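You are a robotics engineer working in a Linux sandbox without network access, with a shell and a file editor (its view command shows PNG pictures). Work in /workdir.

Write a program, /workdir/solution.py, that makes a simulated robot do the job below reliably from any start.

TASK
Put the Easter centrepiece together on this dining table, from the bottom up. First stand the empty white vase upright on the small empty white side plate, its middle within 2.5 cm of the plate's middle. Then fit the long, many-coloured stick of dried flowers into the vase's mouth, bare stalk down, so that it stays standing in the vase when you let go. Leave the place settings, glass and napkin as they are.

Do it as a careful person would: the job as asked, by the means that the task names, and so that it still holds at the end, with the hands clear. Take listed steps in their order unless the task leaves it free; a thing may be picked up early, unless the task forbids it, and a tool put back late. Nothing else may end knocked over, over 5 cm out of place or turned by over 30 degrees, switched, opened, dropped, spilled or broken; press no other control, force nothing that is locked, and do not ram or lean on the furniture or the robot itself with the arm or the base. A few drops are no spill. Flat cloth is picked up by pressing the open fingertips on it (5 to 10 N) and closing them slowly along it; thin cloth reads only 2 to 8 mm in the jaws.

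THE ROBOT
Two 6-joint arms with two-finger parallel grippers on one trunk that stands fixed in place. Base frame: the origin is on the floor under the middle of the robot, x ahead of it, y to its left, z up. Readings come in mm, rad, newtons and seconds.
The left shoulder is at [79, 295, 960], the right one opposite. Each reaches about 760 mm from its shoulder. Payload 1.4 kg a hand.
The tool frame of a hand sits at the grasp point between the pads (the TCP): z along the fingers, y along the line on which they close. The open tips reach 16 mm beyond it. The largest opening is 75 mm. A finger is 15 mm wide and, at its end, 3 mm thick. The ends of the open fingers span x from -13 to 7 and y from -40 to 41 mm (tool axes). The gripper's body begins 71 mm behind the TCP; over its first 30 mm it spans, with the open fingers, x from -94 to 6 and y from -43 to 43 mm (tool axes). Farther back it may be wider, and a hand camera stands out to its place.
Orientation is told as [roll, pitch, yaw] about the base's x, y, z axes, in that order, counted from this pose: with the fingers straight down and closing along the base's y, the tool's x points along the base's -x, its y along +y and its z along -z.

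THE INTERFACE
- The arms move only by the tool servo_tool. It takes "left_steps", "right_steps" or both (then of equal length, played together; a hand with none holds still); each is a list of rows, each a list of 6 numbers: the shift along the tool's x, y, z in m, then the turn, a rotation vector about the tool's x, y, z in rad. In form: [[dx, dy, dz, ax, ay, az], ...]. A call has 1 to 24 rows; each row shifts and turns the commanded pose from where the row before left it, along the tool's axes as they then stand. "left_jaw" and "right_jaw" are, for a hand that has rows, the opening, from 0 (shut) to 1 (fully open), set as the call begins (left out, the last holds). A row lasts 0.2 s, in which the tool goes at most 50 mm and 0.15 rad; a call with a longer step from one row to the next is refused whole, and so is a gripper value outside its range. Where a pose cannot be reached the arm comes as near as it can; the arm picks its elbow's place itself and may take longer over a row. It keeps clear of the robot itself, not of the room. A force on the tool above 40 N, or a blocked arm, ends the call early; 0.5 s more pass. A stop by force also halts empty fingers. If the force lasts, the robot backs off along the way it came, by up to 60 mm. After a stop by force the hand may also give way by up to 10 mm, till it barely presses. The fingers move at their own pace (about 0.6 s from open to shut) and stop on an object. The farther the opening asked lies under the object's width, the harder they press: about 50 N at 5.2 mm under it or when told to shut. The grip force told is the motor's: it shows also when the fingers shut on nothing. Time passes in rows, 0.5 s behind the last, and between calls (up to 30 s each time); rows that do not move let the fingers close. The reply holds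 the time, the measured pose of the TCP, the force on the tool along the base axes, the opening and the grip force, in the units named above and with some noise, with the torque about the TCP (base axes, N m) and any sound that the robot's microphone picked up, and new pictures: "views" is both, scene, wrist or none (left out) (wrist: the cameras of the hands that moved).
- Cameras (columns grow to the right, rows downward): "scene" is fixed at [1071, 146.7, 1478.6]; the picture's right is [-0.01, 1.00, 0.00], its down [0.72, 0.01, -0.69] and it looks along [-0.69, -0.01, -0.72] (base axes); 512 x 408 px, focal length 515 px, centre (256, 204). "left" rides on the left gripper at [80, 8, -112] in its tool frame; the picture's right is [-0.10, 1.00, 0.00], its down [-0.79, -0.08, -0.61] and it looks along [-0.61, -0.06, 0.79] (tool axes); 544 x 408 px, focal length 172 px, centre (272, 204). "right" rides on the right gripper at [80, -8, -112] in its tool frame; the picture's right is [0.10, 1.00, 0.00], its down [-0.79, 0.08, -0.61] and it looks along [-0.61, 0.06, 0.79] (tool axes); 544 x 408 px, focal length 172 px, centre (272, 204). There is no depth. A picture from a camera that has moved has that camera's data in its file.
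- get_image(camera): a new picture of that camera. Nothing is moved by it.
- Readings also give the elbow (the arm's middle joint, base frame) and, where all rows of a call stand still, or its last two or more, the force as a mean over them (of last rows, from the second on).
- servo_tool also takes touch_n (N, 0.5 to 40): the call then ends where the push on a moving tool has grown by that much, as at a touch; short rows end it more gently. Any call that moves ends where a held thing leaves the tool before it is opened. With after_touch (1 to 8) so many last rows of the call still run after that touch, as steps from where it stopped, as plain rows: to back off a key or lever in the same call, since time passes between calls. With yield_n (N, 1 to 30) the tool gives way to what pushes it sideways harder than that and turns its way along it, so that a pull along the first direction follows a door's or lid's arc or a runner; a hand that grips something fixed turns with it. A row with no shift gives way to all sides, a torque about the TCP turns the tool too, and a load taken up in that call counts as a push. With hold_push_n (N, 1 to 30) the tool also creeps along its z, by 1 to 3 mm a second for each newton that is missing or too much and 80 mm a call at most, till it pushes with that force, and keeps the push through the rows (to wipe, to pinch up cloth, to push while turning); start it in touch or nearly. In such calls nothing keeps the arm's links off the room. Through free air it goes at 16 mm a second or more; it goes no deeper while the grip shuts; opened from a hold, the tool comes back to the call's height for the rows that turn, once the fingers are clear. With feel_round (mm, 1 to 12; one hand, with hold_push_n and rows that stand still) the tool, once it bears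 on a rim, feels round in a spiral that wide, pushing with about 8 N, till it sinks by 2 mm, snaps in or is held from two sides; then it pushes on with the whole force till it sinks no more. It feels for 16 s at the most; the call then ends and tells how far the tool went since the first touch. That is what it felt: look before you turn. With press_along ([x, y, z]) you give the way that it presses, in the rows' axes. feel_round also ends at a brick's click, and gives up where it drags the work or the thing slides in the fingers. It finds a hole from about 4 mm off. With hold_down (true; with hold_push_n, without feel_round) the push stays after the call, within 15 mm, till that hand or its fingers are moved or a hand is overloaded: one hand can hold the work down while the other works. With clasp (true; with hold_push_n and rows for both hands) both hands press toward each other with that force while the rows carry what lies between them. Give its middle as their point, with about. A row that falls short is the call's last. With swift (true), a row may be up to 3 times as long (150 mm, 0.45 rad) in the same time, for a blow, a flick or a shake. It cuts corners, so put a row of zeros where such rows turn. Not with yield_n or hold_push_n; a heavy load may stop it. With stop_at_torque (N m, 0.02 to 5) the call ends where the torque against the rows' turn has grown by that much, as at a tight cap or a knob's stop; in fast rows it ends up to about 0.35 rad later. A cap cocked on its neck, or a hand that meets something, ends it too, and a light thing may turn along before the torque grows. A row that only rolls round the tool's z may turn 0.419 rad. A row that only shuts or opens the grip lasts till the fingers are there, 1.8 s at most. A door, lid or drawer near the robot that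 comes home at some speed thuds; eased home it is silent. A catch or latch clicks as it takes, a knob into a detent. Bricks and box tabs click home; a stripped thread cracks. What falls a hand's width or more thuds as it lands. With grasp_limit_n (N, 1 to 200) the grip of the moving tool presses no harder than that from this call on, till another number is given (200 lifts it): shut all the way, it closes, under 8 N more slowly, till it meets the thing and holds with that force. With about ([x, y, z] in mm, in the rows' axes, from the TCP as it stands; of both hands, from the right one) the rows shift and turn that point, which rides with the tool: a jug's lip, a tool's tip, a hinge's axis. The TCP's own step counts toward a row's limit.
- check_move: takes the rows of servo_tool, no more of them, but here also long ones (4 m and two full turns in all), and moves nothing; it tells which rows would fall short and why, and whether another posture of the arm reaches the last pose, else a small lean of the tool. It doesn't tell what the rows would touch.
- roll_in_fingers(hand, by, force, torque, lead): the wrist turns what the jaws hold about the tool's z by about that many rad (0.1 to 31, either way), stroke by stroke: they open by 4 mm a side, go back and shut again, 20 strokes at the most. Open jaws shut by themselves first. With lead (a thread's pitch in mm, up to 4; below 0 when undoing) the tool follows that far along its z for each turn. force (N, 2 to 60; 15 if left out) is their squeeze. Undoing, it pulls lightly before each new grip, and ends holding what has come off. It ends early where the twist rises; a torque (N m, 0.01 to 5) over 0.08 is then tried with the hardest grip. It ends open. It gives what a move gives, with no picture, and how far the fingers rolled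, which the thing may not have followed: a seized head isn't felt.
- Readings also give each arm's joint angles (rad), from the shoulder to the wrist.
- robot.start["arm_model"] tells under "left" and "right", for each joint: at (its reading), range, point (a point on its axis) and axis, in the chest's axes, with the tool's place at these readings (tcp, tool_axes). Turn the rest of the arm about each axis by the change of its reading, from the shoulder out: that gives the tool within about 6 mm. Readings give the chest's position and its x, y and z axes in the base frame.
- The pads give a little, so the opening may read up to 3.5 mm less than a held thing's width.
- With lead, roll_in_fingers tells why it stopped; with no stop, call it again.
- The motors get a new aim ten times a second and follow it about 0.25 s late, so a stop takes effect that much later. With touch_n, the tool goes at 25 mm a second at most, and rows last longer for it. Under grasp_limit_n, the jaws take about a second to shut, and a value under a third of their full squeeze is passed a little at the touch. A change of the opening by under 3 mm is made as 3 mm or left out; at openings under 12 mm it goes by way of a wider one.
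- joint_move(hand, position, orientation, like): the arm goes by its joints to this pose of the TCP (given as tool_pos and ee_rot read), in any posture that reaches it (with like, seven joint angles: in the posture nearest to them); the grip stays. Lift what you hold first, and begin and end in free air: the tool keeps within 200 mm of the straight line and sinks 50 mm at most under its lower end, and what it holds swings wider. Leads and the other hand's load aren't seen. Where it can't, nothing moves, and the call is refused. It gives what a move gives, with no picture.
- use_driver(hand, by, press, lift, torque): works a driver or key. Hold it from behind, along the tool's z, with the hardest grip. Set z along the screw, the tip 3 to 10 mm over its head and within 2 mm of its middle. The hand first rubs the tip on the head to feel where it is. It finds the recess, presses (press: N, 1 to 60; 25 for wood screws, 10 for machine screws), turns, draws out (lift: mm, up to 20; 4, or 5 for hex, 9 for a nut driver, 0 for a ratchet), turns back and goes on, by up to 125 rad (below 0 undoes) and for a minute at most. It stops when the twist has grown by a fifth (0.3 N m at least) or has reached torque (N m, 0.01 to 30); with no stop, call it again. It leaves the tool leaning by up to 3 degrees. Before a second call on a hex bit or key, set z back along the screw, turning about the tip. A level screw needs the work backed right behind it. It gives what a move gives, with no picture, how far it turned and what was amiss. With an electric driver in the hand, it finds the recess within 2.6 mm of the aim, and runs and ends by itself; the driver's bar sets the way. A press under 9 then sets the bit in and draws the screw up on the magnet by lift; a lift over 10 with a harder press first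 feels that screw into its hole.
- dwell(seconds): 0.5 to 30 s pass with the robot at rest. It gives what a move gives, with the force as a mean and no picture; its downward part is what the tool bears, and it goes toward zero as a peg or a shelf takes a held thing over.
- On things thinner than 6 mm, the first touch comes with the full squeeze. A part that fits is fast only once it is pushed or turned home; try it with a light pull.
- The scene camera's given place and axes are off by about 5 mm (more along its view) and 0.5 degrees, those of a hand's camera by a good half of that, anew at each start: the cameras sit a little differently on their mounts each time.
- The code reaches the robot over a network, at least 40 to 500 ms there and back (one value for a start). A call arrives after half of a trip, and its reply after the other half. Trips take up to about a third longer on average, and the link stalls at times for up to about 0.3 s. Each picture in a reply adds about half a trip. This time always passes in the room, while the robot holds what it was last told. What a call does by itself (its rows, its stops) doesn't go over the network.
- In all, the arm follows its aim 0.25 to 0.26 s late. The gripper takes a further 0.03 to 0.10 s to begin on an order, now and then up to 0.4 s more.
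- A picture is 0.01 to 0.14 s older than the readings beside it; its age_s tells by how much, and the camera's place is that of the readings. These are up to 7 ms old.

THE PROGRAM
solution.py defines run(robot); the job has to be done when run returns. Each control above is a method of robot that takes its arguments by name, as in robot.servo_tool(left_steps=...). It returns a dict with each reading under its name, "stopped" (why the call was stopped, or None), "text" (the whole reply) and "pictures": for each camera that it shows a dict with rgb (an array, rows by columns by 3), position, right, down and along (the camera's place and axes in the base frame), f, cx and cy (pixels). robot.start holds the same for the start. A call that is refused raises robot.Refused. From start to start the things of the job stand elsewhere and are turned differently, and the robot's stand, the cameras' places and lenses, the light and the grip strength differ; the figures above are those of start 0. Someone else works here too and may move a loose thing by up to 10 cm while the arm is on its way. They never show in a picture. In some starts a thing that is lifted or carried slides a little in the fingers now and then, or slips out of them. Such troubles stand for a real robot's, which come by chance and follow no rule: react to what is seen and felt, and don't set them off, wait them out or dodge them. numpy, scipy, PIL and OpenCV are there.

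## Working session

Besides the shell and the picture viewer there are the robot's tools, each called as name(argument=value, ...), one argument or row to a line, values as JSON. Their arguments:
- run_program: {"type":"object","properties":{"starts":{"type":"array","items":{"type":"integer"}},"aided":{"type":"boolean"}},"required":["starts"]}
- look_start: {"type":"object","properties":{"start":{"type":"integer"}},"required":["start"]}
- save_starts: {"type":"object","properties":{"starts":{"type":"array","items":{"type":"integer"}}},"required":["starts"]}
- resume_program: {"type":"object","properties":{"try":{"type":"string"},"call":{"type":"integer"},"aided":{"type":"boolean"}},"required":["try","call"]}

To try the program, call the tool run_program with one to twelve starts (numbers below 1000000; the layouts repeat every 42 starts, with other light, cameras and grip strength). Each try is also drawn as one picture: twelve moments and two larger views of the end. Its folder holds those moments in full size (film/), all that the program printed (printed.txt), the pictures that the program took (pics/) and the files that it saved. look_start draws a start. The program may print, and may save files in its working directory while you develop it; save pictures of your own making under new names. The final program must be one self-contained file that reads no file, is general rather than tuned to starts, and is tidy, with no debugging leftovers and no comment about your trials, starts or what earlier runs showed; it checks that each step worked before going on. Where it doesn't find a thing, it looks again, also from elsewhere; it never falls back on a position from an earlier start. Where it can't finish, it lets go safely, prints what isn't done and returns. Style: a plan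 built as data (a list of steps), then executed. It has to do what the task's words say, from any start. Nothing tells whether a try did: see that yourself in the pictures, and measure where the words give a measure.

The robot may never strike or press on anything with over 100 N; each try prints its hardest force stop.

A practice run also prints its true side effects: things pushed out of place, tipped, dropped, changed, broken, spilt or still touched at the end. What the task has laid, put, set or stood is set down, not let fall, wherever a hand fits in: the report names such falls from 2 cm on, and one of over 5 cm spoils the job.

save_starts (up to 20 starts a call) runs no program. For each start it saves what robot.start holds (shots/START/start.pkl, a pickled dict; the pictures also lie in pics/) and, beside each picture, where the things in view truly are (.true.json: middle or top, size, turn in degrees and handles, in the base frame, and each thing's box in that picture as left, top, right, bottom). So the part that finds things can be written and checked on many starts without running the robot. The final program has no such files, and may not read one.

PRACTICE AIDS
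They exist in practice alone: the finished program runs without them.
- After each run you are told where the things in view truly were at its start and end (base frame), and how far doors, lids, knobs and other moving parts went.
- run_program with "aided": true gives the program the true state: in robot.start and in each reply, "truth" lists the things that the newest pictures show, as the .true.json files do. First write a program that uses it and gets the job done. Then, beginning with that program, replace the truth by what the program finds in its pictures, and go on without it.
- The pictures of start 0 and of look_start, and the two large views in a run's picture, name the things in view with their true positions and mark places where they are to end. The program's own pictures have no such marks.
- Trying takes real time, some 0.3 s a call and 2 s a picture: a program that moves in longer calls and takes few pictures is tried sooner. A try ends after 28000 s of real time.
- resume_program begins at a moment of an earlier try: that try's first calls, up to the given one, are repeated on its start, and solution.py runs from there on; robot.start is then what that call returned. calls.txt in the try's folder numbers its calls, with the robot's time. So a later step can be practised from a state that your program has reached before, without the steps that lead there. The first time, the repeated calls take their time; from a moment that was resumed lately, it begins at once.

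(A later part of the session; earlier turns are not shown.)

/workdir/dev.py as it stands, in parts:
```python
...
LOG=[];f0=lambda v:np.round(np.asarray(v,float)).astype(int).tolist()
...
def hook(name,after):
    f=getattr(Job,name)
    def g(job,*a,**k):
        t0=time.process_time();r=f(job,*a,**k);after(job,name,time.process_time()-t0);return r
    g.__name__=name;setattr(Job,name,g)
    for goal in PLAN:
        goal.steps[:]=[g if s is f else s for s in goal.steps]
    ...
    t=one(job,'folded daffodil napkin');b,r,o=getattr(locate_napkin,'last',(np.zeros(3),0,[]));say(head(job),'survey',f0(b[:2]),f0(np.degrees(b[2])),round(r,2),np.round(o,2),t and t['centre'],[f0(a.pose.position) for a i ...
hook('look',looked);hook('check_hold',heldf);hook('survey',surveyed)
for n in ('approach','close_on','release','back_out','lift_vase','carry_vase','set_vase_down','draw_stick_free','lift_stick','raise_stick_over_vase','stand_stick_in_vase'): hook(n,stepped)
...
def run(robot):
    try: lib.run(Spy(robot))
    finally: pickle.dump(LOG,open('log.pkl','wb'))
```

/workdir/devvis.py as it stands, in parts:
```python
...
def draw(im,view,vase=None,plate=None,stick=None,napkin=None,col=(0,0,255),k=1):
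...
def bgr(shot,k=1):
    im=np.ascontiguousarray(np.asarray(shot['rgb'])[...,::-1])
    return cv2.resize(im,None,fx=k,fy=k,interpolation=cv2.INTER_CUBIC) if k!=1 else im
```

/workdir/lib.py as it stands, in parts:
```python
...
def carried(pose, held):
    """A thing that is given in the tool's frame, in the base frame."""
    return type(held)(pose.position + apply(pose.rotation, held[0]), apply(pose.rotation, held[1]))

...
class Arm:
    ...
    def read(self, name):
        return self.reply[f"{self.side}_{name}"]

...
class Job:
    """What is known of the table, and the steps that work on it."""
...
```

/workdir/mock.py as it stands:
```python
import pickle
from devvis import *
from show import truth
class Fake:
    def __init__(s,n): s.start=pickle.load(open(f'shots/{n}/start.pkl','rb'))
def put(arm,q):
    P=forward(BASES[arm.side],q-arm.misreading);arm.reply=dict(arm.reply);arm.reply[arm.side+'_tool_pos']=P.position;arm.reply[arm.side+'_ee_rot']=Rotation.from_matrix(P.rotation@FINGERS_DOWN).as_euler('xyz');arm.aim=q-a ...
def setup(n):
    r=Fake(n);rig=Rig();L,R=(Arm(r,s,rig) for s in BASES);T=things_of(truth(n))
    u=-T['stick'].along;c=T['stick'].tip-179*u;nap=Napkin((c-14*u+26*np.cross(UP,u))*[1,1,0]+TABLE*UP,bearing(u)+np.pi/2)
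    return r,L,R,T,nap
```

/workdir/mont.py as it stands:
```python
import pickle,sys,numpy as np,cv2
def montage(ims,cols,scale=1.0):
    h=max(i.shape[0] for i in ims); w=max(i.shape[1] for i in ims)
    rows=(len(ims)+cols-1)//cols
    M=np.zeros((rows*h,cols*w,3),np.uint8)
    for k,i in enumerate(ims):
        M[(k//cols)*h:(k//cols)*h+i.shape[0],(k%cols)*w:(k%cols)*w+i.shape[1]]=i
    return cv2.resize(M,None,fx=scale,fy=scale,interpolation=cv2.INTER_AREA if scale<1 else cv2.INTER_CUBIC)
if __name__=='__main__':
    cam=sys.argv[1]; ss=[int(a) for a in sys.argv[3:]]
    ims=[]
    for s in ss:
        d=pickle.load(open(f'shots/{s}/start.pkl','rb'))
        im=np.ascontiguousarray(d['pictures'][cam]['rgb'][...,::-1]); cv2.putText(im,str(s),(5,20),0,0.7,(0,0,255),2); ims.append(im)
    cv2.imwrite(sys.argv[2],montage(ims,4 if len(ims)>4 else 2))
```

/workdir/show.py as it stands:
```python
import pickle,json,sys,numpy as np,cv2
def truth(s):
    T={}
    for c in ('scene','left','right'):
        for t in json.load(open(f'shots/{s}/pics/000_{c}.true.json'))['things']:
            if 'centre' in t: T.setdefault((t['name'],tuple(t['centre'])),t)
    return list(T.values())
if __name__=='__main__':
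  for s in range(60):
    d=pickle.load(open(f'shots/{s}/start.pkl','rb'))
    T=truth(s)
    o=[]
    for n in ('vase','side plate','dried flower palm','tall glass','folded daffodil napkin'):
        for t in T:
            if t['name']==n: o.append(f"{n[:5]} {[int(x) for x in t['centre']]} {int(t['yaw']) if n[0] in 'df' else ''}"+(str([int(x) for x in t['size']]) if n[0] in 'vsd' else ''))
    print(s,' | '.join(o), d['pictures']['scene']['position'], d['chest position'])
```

View /workdir/v/c.png

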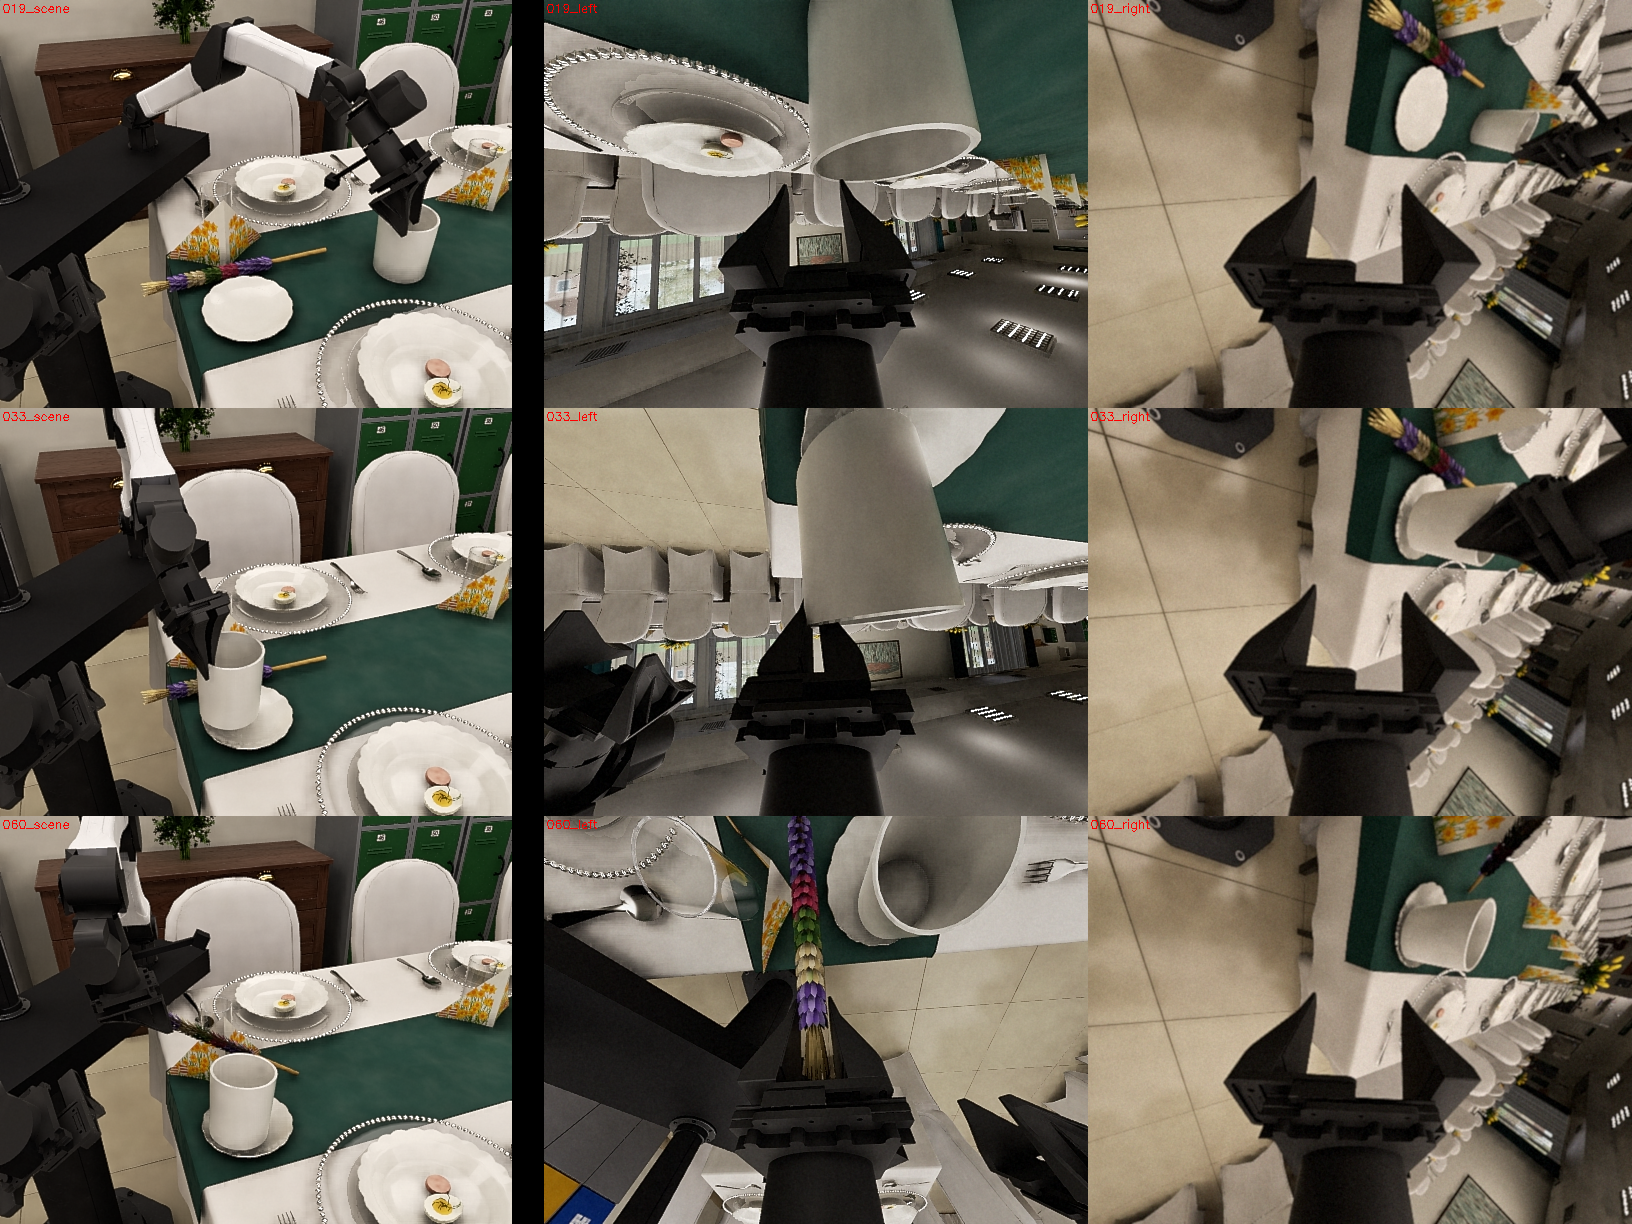

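```bash
cd /workdir && python3 - <<'E'
p='dev.py';s=open(p).read()
s=s.replace('''hook('look',looked)''','''import copy
LOOKS=[]
_look=Job.look
def look(job):
    before=dict(n=job.robot.n+1,errors=job.rig.errors.copy(),cov=job.rig.covariance.copy(),things=dict(job.things),seen=set(job.seen),holding=job.holding,held=job.held,side=job.arm and job.arm.side,calibrated=set(job.calibrated))
    _look(job)
    rep=job.robot.last
    before.update(reply={k:v for k,v in rep.items() if k!='pictures'},shots={c:{k:(cv2.imencode('.png',np.asarray(v))[1] if k=='rgb' else v) for k,v in sh.items()} for c,sh in rep['pictures'].items()},errors2=job.rig.errors.copy(),things2=dict(job.things))
    LOOKS.append(before)
Job.look=look
hook('look',looked)''')
s=s.replace("finally: pickle.dump(LOG,open('log.pkl','wb'))","finally: pickle.dump(LOG,open('log.pkl','wb'));pickle.dump(LOOKS,open('looks.pkl','wb'))")
open(p,'w').write(s)
E
cat > replay.py <<'E'
"""re-run the unchanged program on a run's logged replies to get looks.pkl"""
import sys,glob,os,pickle,json,cv2,re
sys.path.insert(0,'/workdir')
run=os.path.abspath(glob.glob('runs/'+sys.argv[1]+'*')[0]);n=int(re.search(r'start(\d+)',run)[1]);stop=int(sys.argv[2])
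start=pickle.load(open(f'shots/{n}/start.pkl','rb'))
LOG0=pickle.load(open(run+'/log.pkl','rb'));ids=sorted(f[-13:-10] for f in glob.glob(run+'/pics/*_scene.png'))[1:]
os.makedirs('/tmp/rp',exist_ok=True);os.chdir('/tmp/rp')
import dev
class End(BaseException): pass
class R:
    Refused=KeyError
    def __init__(s): s.start=start;s.k=0
    def servo_tool(s,**k):
        if s.k>=min(stop,len(LOG0)): raise End
        _,k0,r=LOG0[s.k];s.k+=1;r=dict(r)
        assert k0.get('views')==k.get('views'),s.k
        if k.get('views'):
            i=ids.pop(0);r['pictures']={}
            for c in start['pictures']:
                j=json.load(open(f'{run}/pics/{i}_{c}.json'));j['rgb']=cv2.imread(f'{run}/pics/{i}_{c}.png')[...,::-1].copy();r['pictures'][c]=j
        return r
try: dev.run(R())
except End: pass
os.system(f'cp looks.pkl {run}/')
E
cat runs/012_start2/pics/033_left.json; echo; (python3 replay.py 012_start2 56 2>&1 | tail -3; python3 replay.py 012_start6 100 2>&1| tail -3; python3 replay.py 012_start0 100 2>&1| tail -3; python3 replay.py 012_start30 35 2>&1| tail -3); ls -la runs/012*/looks.pkl
```

```text
{"position": [350.7, 24.6, 922.6], "right": [0.5514, 0.831, 0.0737], "down": [0.1205, -0.1668, 0.9786], "along": [0.8255, -0.5307, -0.1921], "f": 172.0, "cx": 272.0, "cy": 204.0, "age_s": 0.017}
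Setback: the vase is no longer where it was
Setback: the fingers did not get around the vase
Setback: the fingers missed the stick
Setback: no hand can take the vase to the plate
Setback: the fingers did not get around the vase
Setback: no hand can take the vase to the plate
-rw-r--r-- 1 agent agent 12811408 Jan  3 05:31 runs/012_start0/looks.pkl
-rw-r--r-- 1 agent agent 16481699 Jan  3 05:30 runs/012_start2/looks.pkl
-rw-r--r-- 1 agent agent 16216060 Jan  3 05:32 runs/012_start30/looks.pkl
-rw-r--r-- 1 agent agent 25655552 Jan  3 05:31 runs/012_start6/looks.pkl
```

```bash
cd /workdir && cat > lk.py <<'E'
import sys,glob,pickle,re
from mock import *
from mont import montage
np.set_printoptions(precision=2,suppress=True,linewidth=190)
def looks(run): return pickle.load(open(glob.glob('runs/'+run+'*')[0]+'/looks.pkl','rb'))
def reply_of(L):
    r=dict(L['reply']);r['pictures']={c:{k:(cv2.imdecode(v,1) if k=='rgb' else v) for k,v in sh.items()} for c,sh in L['shots'].items()};return r
class Frozen:
    Refused=KeyError
    def __init__(s,r): s.start=s.last=r
    def servo_tool(s,**k): return s.start
def job_at(L):
    job=Job(Frozen(reply_of(L)));job.rig.errors=L['errors'].copy();job.rig.covariance=L['cov'].copy();job.things=dict(L['things']);job.seen=set(L['seen'])
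    job.holding,job.held,job.calibrated=L['holding'],L['held'],set(L['calibrated']);job.arm=job.arms.get(L['side']);return job
def tru(L,name):
    l=[t for t in L['reply'].get('truth',[]) if t['name']==name and 'centre' in t];return l[0] if l else None
def pictures(job,extra={},k=1):
    ims=[]
    for v in job.views:
        im=bgr(job.robot.start['pictures'][v.camera],k)
        draw(im,v,**{n:t for n,t in job.things.items() if n!=job.holding},k=k)
        if job.holding: draw(im,v,**{job.holding:carried(job.arm.pose,job.held)},col=(255,0,0),k=k)
        if extra: draw(im,v,**extra,col=(0,255,0),k=k)
        ims.append(im)
    return ims
if __name__=='__main__':
    ims=[]
    for a in sys.argv[1:]:
        run,n=a.split(':');L=[l for l in looks(run) if l['n']==int(n)][0];job=job_at(L);job.look();print(a,job.ratings,tru(L,'vase'))
        ims+=pictures(job)
    cv2.imwrite('v/c.png',montage(ims,3,1.0))
E
python3 lk.py 012_start2:25 012_start6:33 012_start6:54
```

```text
012_start2:25 {'plate': 0.45, 'stick': 0.36} {'name': 'vase', 'centre': [471.0, -18.0, 858.0], 'size': [104.0, 104.0, 120.0], 'yaw': 131.0, 'tilt': 4, 'foot_top_z': [794.0, 923.0]}
012_start6:33 {'plate': 0.36, 'stick': 0.34} {'name': 'vase', 'centre': [380.0, -59.0, 844.0], 'size': [104.0, 104.0, 120.0], 'yaw': -32.0, 'tilt': 9, 'foot_top_z': [774.0, 915.0]}
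012_start6:54 {'plate': 0.36, 'stick': 0.34} {'name': 'vase', 'centre': [371.0, -57.0, 867.0], 'size': [104.0, 104.0, 120.0], 'yaw': -53.0, 'tilt': 10, 'foot_top_z': [799.0, 936.0]}
```

View /workdir/v/c.png

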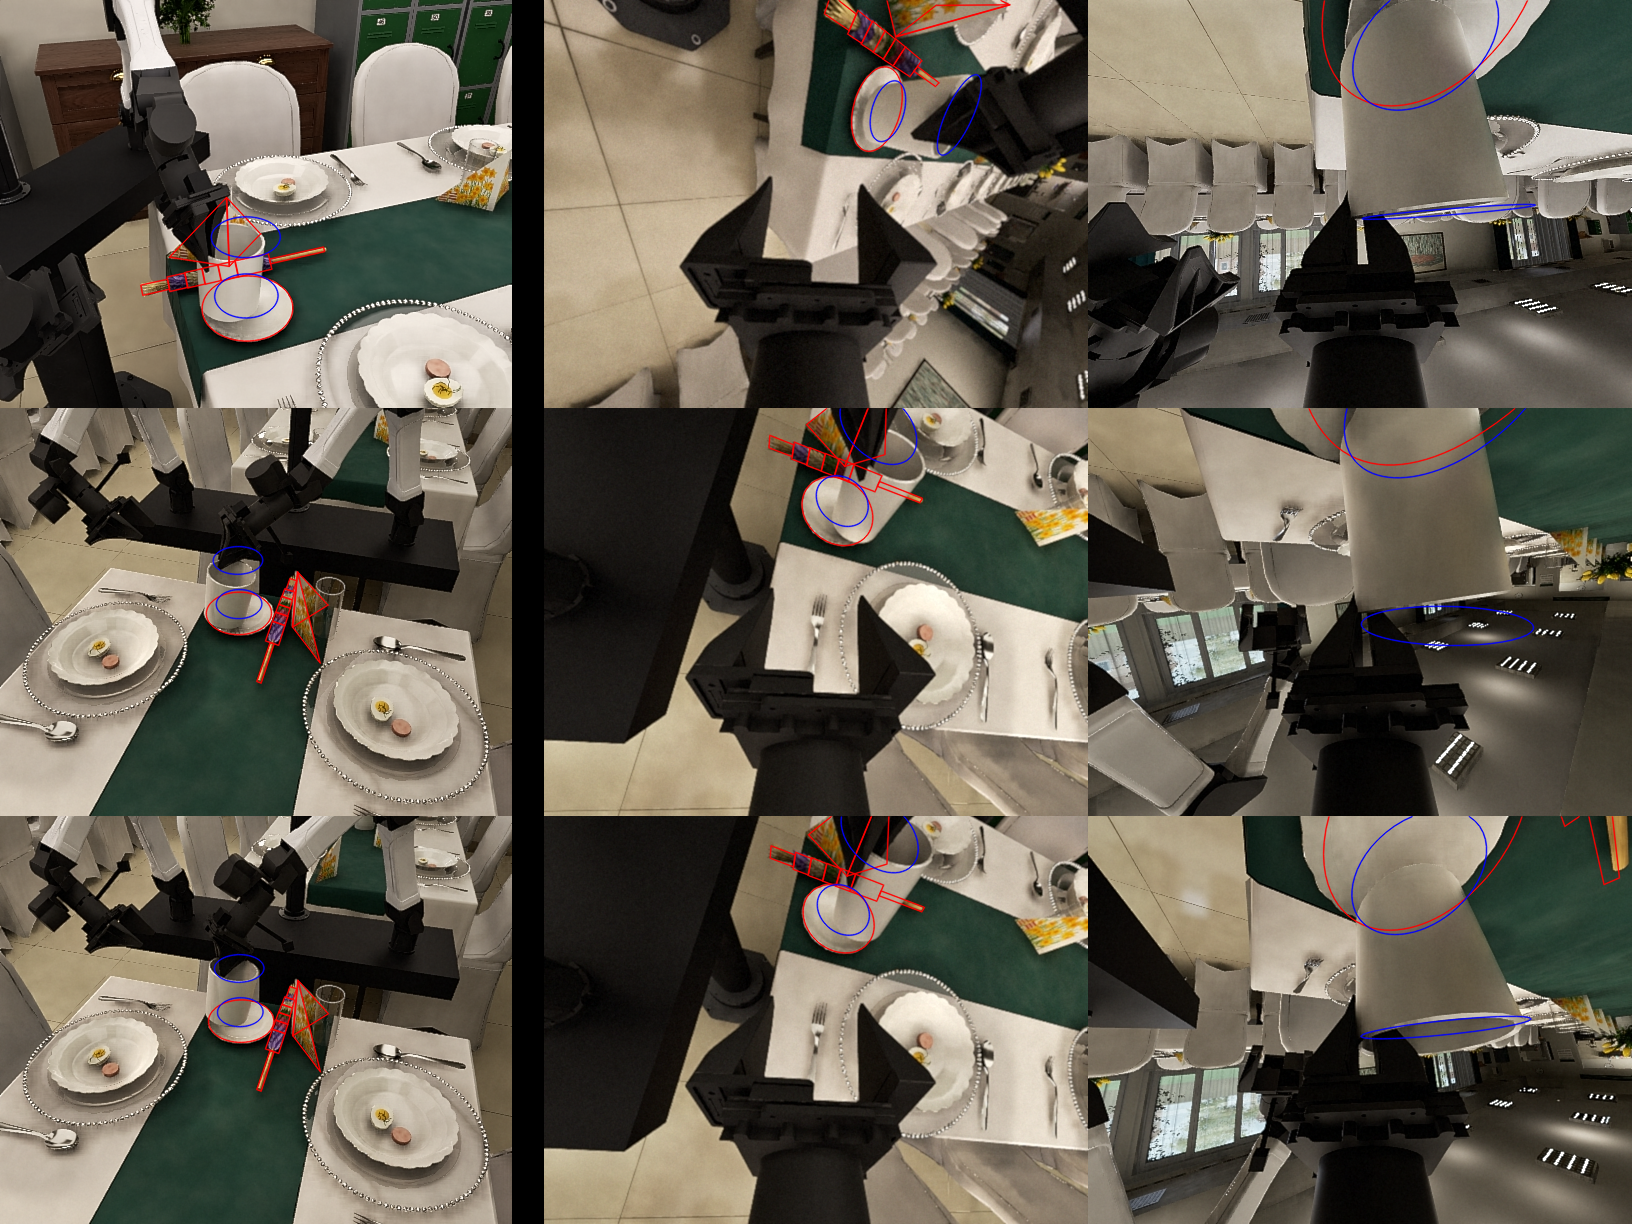

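```bash
cd /workdir && grep  "^       \[" runs/012_start2/dev.txt | head -16 | sed 's/.*\(\] L\)/\1/' | cut -c1-250; grep  "^       \[" runs/012_start2/dev.txt | head -13 | grep -o "('l[a-z]', [0-9., ]*)" | tr '\n' ' '; python3 lk.py 012_start2:14 012_start2:34 012_start2:39
```

```text
] L [0.3, -1.2, -1.1, -1.3, 1.4, 1.5] [-2, 3, 1]
] L [0.1, -0.7, -1.2, -2.0, 1.8, 1.5] [-5, 5, 1]
] L [0.2, -0.5, -0.8, -2.3, 1.7, 1.2] [-4, 6, 1]
] L [0.1, -0.4, -0.6, -2.7, 1.6, 1.1] [-3, 6, 1]
] L [0.1, -0.5, -0.5, -2.4, 1.4, 1.1] [-3, 7, 1]
] L [0.1, -0.4, -0.3, -2.7, 1.3, 1.1] [-3, 8, 1]
] L [0.1, -0.4, -0.1, -3.0, 1.1, 1.0] [-2, 9, 1]
] L [0.1, -0.4, -0.1, -3.0, 1.1, 1.0] [-2, 9, 1]
] L [0.1, -0.3, -0.1, -3.0, 1.2, 1.0] [-2, 9, 1]
] L [-0.3, -0.6, 1.6, -4.1, 2.3, 0.6] [-4, 10, 4]
] L [-0.4, -0.1, 0.7, -4.9, 1.8, 0.5] [-9, 7, 5]
] L [-0.4, 0.0, 0.4, -4.9, 1.8, 0.7] [-10, 7, 6]
] L [-0.5, 0.2, 0.4, -5.0, 1.7, 0.5] [-10, 7, 7]
] L [-0.5, 0.2, 0.4, -5.0, 1.7, 0.5] [-10, 7, 7]
] L [-0.4, 0.2, 0.4, -5.0, 1.7, 0.5] [-10, 7, 7]
] L [-0.5, 0.3, 0.5, -4.8, 2.0, 0.2] [-10, 8, 6]
('lp', 0.51, 1.9) ('lv', 0.43, 0.3) ('ls', 0.38, 0.9) ('lp', 0.63, 0.5) ('lv', 0.8, 1.0) ('ls', 0.41, 4.1) ('lv', 0.65, 3.1) ('lv', 0.67, 2.1) ('lp', 0.75, 1.1) ('lv', 0.76, 0.7) ('ls', 0.52, 2.4) ('lv', 0.65, 1.7) ('lv', 0.6, 2.6) ('lv', 0.4, 2.3) ('ls', 0.4, 1.4) ('ls', 0.43, 3.3) ('ls', 0.46, 1.7) ('lp', 0.5, 1.4) ('lv', 0.43, 5.3) 012_start2:14 {'plate': 0.64, 'vase': 0.46, 'stick': 0.51} {'name': 'vase', 'centre': [693.0, 235.0, 820.0], 'size': [104.0, 104.0, 120.0], 'yaw': 146.0, 'tilt': 0, 'foot_top_z': [760.0, 880.0]}
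012_start2:34 {'plate': 0.43, 'vase': 0.28, 'stick': 0.38} {'name': 'vase', 'centre': [485.0, -9.0, 830.0], 'size': [104.0, 104.0, 120.0], 'yaw': 133.0, 'tilt': 8, 'foot_top_z': [760.0, 900.0]}
012_start2:39 {'plate': 0.42, 'vase': 0.28, 'stick': 0.38} {'name': 'vase', 'centre': [485.0, -9.0, 830.0], 'size': [104.0, 104.0, 120.0], 'yaw': 133.0, 'tilt': 8, 'foot_top_z': [760.0, 900.0]}
```

View /workdir/v/c.png

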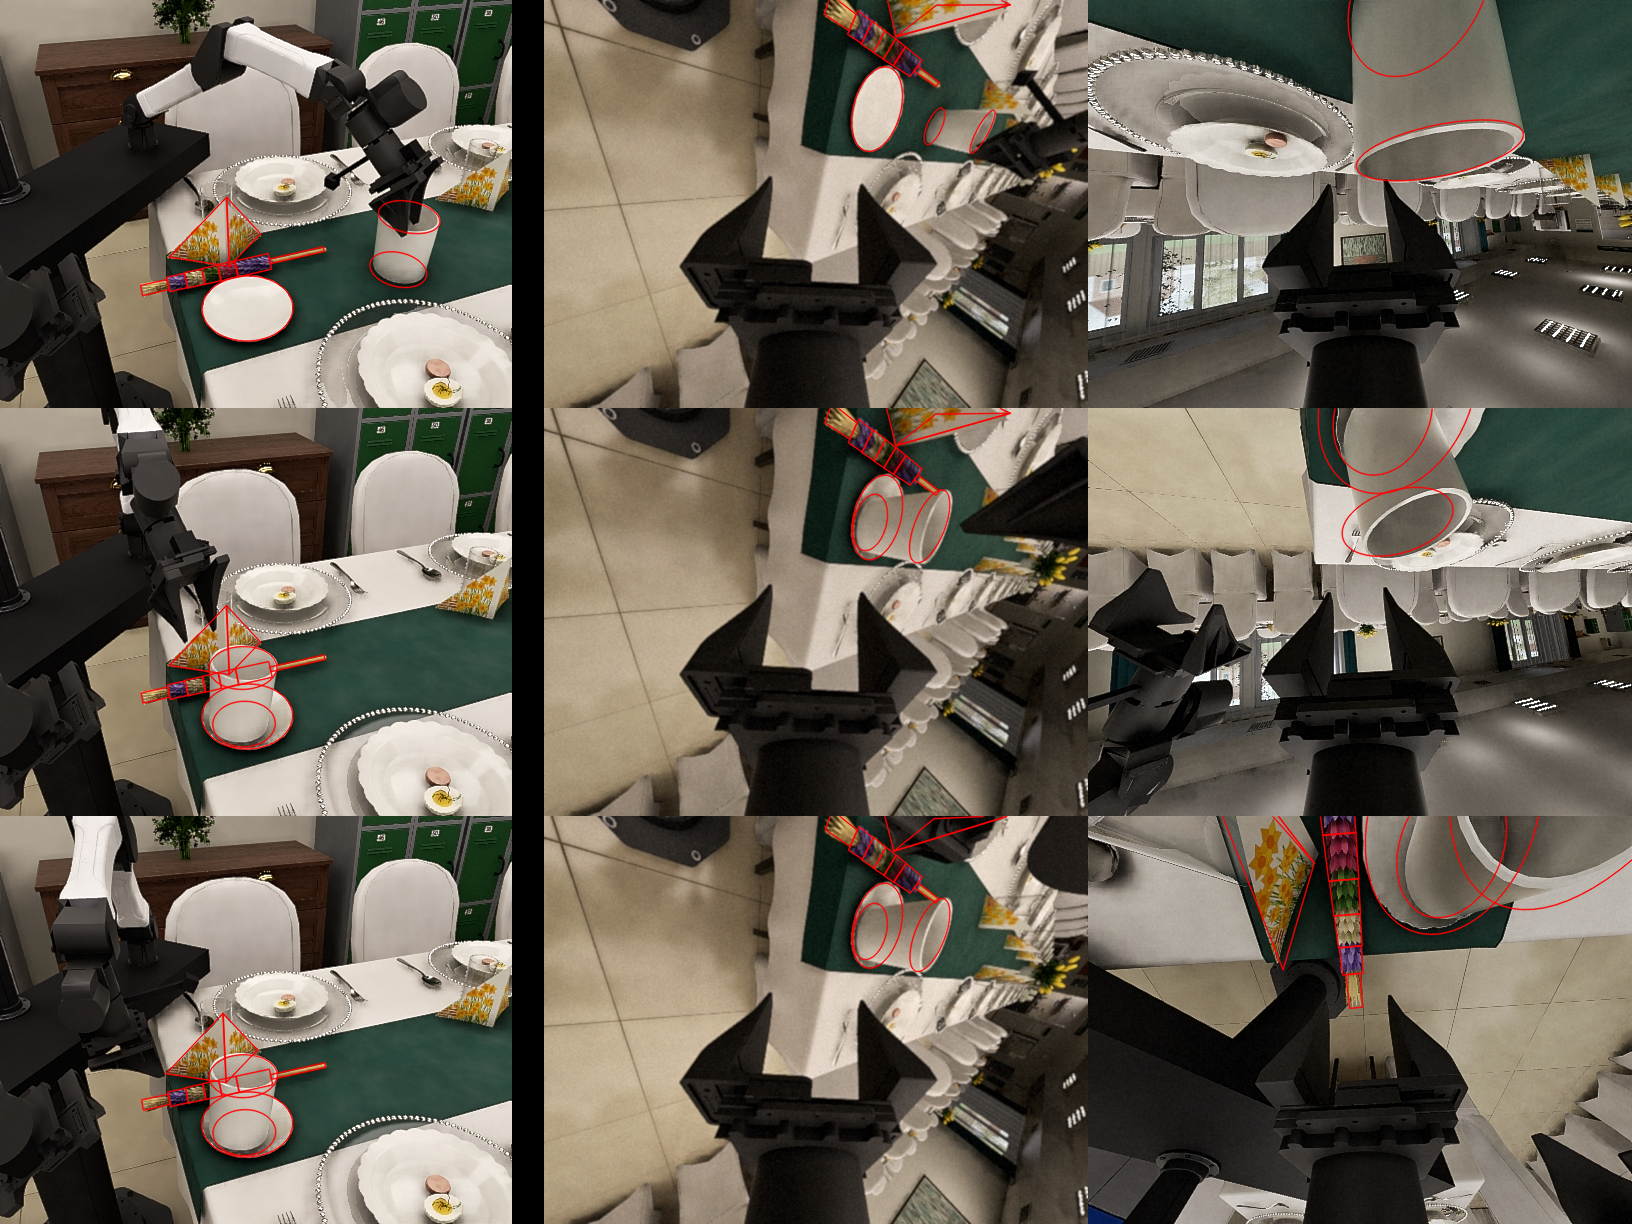

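```bash
cd /workdir && wc -l src/*.py dev.py && cat src/a_head.py src/b_kinematics.py
```

```text
  119 src/a_head.py
   58 src/b_kinematics.py
  293 src/c_vision.py
  118 src/d_rig.py
  128 src/e_motion.py
  293 src/f_planning.py
  314 src/g_job.py
   61 dev.py
 1384 total
"""Easter centrepiece: the vase goes on the side plate, then the flower stick into the vase.

Things are found by fitting their known shapes to the pictures. One hand works
while the other holds its camera on the plate as a second view. Lengths are in
mm and angles in rad, in the base frame unless a name says otherwise.
"""
import itertools
from collections import namedtuple

import cv2
import numpy as np
from scipy.spatial.transform import Rotation

UP = np.array([0.0, 0.0, 1.0])

# ---------------------------------------------------------------- the things

TABLE = 760.0
SETTINGS_TOP = TABLE + 45
VASE_RADIUS, VASE_FOOT, VASE_BORE, VASE_HEIGHT, VASE_FLOOR = 52.3, 47.5, 47.0, 120.0, 6.0
VASE_WEIGHT = 2.8
PLATE_RADIUS, PLATE_HEIGHT, PLATE_WELL = 76.0, 16.0, 4.0
STICK_LENGTH, STICK_RADIUS, STICK_BALANCE = 358.0, 15.5, 205.0
# From the stalk's tip on: colour, start, end, radius.
STICK_BANDS = (("straw", 0, 113, 4.5), ("purple", 113, 179, 15), ("magenta", 179, 212, 15),
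               ("leaf", 212, 242, 14.5), ("straw", 242, 274, 14), ("purple", 274, 306, 13),
               ("straw", 306, 353, 9))
# The napkin is a standing V; its x runs from the fold into the V, where the glass stands.
NAPKIN_HEIGHT, NAPKIN_WING = 155.0, (73.0, 98.0)
GLASS_OFFSET, GLASS_RADIUS, GLASS_HEIGHT = 75.0, 33.0, 135.0

Vase = namedtuple("Vase", "foot axis")
Stick = namedtuple("Stick", "tip along")
Napkin = namedtuple("Napkin", "fold heading")


class Setback(Exception):
    """A step did not go as planned; the job looks again and starts it anew."""


# ------------------------------------------------------------------ geometry

def unit(v):
    return v / np.maximum(np.linalg.norm(v, axis=-1, keepdims=True), 1e-9)


def length(v):
    return np.linalg.norm(v, axis=-1)


def dot(a, b):
    return (a * b).sum(-1, keepdims=True)


def vector(x, y, z):
    return np.stack(np.broadcast_arrays(x, y, z), -1).astype(float)


def heading(angle):
    return vector(np.cos(angle), np.sin(angle), 0)


def bearing(v):
    return np.arctan2(v[..., 1], v[..., 0])


def turn(axis, angle):
    """Rotation matrices about the x (0), y (1) or z (2) axis."""
    angle = np.asarray(angle, float)
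    i, j = (axis + 1) % 3, (axis + 2) % 3
    m = np.zeros(angle.shape + (3, 3))
    m[..., axis, axis] = 1
    m[..., i, i] = m[..., j, j] = np.cos(angle)
    m[..., j, i], m[..., i, j] = np.sin(angle), -np.sin(angle)
    return m


def spin(rotvec):
    return Rotation.from_rotvec(rotvec).as_matrix()


def rotvec_of(matrix):
    return Rotation.from_matrix(matrix).as_rotvec()


def swing(a, b):
    """The shortest rotation that takes direction a to direction b."""
    axis = np.cross(a, b)
    return spin(unit(axis) * np.arctan2(length(axis), a @ b))


def apply(matrix, v):
    return (matrix @ v[..., None])[..., 0]


def grid(*axes):
    """Every combination of the given values, one flat array for each axis."""
    return [a.ravel() for a in np.meshgrid(*axes, indexing="ij")]


def degrees(start, stop, step):
    return np.radians(np.arange(start, stop + 1e-6, step))


def maximise(score, centre, spread, rounds=6, samples=200):
    """Cross-entropy search; score(points, progress) rates many points at once."""
    rng = np.random.default_rng(0)
    best = centre = np.array(centre, float)
    factor = np.diag(np.array(spread, float))
    floor = 1e-4 * factor @ factor + 1e-12 * np.eye(len(centre))
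    for k in range(rounds):
        points = centre + rng.standard_normal((samples, len(centre))) @ factor.T
        points[0], points[1] = centre, best
        values = score(points, k / (rounds - 1))
        elite = points[np.argsort(-values)[:samples // 8]]
        best, offsets, centre = elite[0], elite - centre, elite.mean(0)
        factor = np.linalg.cholesky(0.8 * offsets.T @ offsets / len(elite) + 0.2 * factor @ factor.T + floor)
    return best, float(values.max())



# ---------------------------------------------------------------- kinematics

BASES = {"left": np.array([60.0, 300.0, 960.0]), "right": np.array([60.0, -300.0, 960.0])}
FINGERS_DOWN = np.diag([-1.0, 1.0, -1.0])
SHOULDER, UPPER_ARM, FOREARM, WRIST = 20.0, 264.0, np.hypot(245, 60), 74.0
ELBOW_BEND = np.arctan2(245, 60) - np.pi / 2
WRIST_TO_TCP = np.array([44.0, 0.0, 166.3])
# The elbow is kept a little short of straight.
JOINT_LOW = np.array([-2.5, -1.536, 0.4, -1.536, -1.536, -2.059])
JOINT_HIGH = np.array([2.5, 2.059, 3.054, 1.536, 1.536, 2.059])

Pose = namedtuple("Pose", "position rotation")


def inverse(base, pose):
    """The joint angles for each pose; one that is out of reach gets a straight elbow."""
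    wrist = pose.position - pose.rotation @ WRIST_TO_TCP - base
    pan = bearing(wrist)
    m = turn(2, -pan) @ pose.rotation @ FINGERS_DOWN
    pitch = np.arctan2(m[..., 0, 2], m[..., 2, 2])
    out = length(wrist[..., :2]) - SHOULDER + WRIST * np.sin(pitch)
    up = wrist[..., 2] + WRIST * np.cos(pitch)
    span = np.hypot(out, up)
    bend = np.arccos(np.clip((span ** 2 - UPPER_ARM ** 2 - FOREARM ** 2) / (2 * UPPER_ARM * FOREARM), -1, 1))
    shoulder = np.arctan2(out, up) - np.arctan2(FOREARM * np.sin(bend), UPPER_ARM + FOREARM * np.cos(bend))
    elbow = bend - ELBOW_BEND
    return np.stack([pan, shoulder, elbow, pitch - shoulder - elbow + np.pi,
                     np.arcsin(np.clip(-m[..., 1, 2], -1, 1)), np.arctan2(m[..., 1, 0], m[..., 1, 1])], -1)


def joint_margin(joints):
    return np.minimum(joints - JOINT_LOW, JOINT_HIGH - joints).min(-1)


def within_limits(joints):
    return np.clip(joints, JOINT_LOW - [0, 0, 0.1, 0, 0, 0], JOINT_HIGH)


def skeleton(base, joints):
    """The places of shoulder, elbow, the forearm's end and the wrist, and the tool's pose."""
    pan, shoulder, elbow, flex, side, roll = np.moveaxis(joints, -1, 0)
    places = [base + SHOULDER * heading(pan)]
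    for size, lean in ((UPPER_ARM, shoulder), (FOREARM, shoulder + elbow + ELBOW_BEND),
                       (WRIST, shoulder + elbow + flex)):
        places.append(places[-1] + size * vector(np.sin(lean) * np.cos(pan), np.sin(lean) * np.sin(pan), np.cos(lean)))
    rotation = turn(2, pan) @ turn(1, shoulder + elbow + flex - np.pi) @ turn(0, side) @ turn(2, roll) @ FINGERS_DOWN
    return places, Pose(places[-1] + rotation @ WRIST_TO_TCP, rotation)


def forward(base, joints):
    return skeleton(base, joints)[1]


def carried(pose, held):
    """A thing that is given in the tool's frame, in the base frame."""
    return type(held)(pose.position + apply(pose.rotation, held[0]), apply(pose.rotation, held[1]))
```

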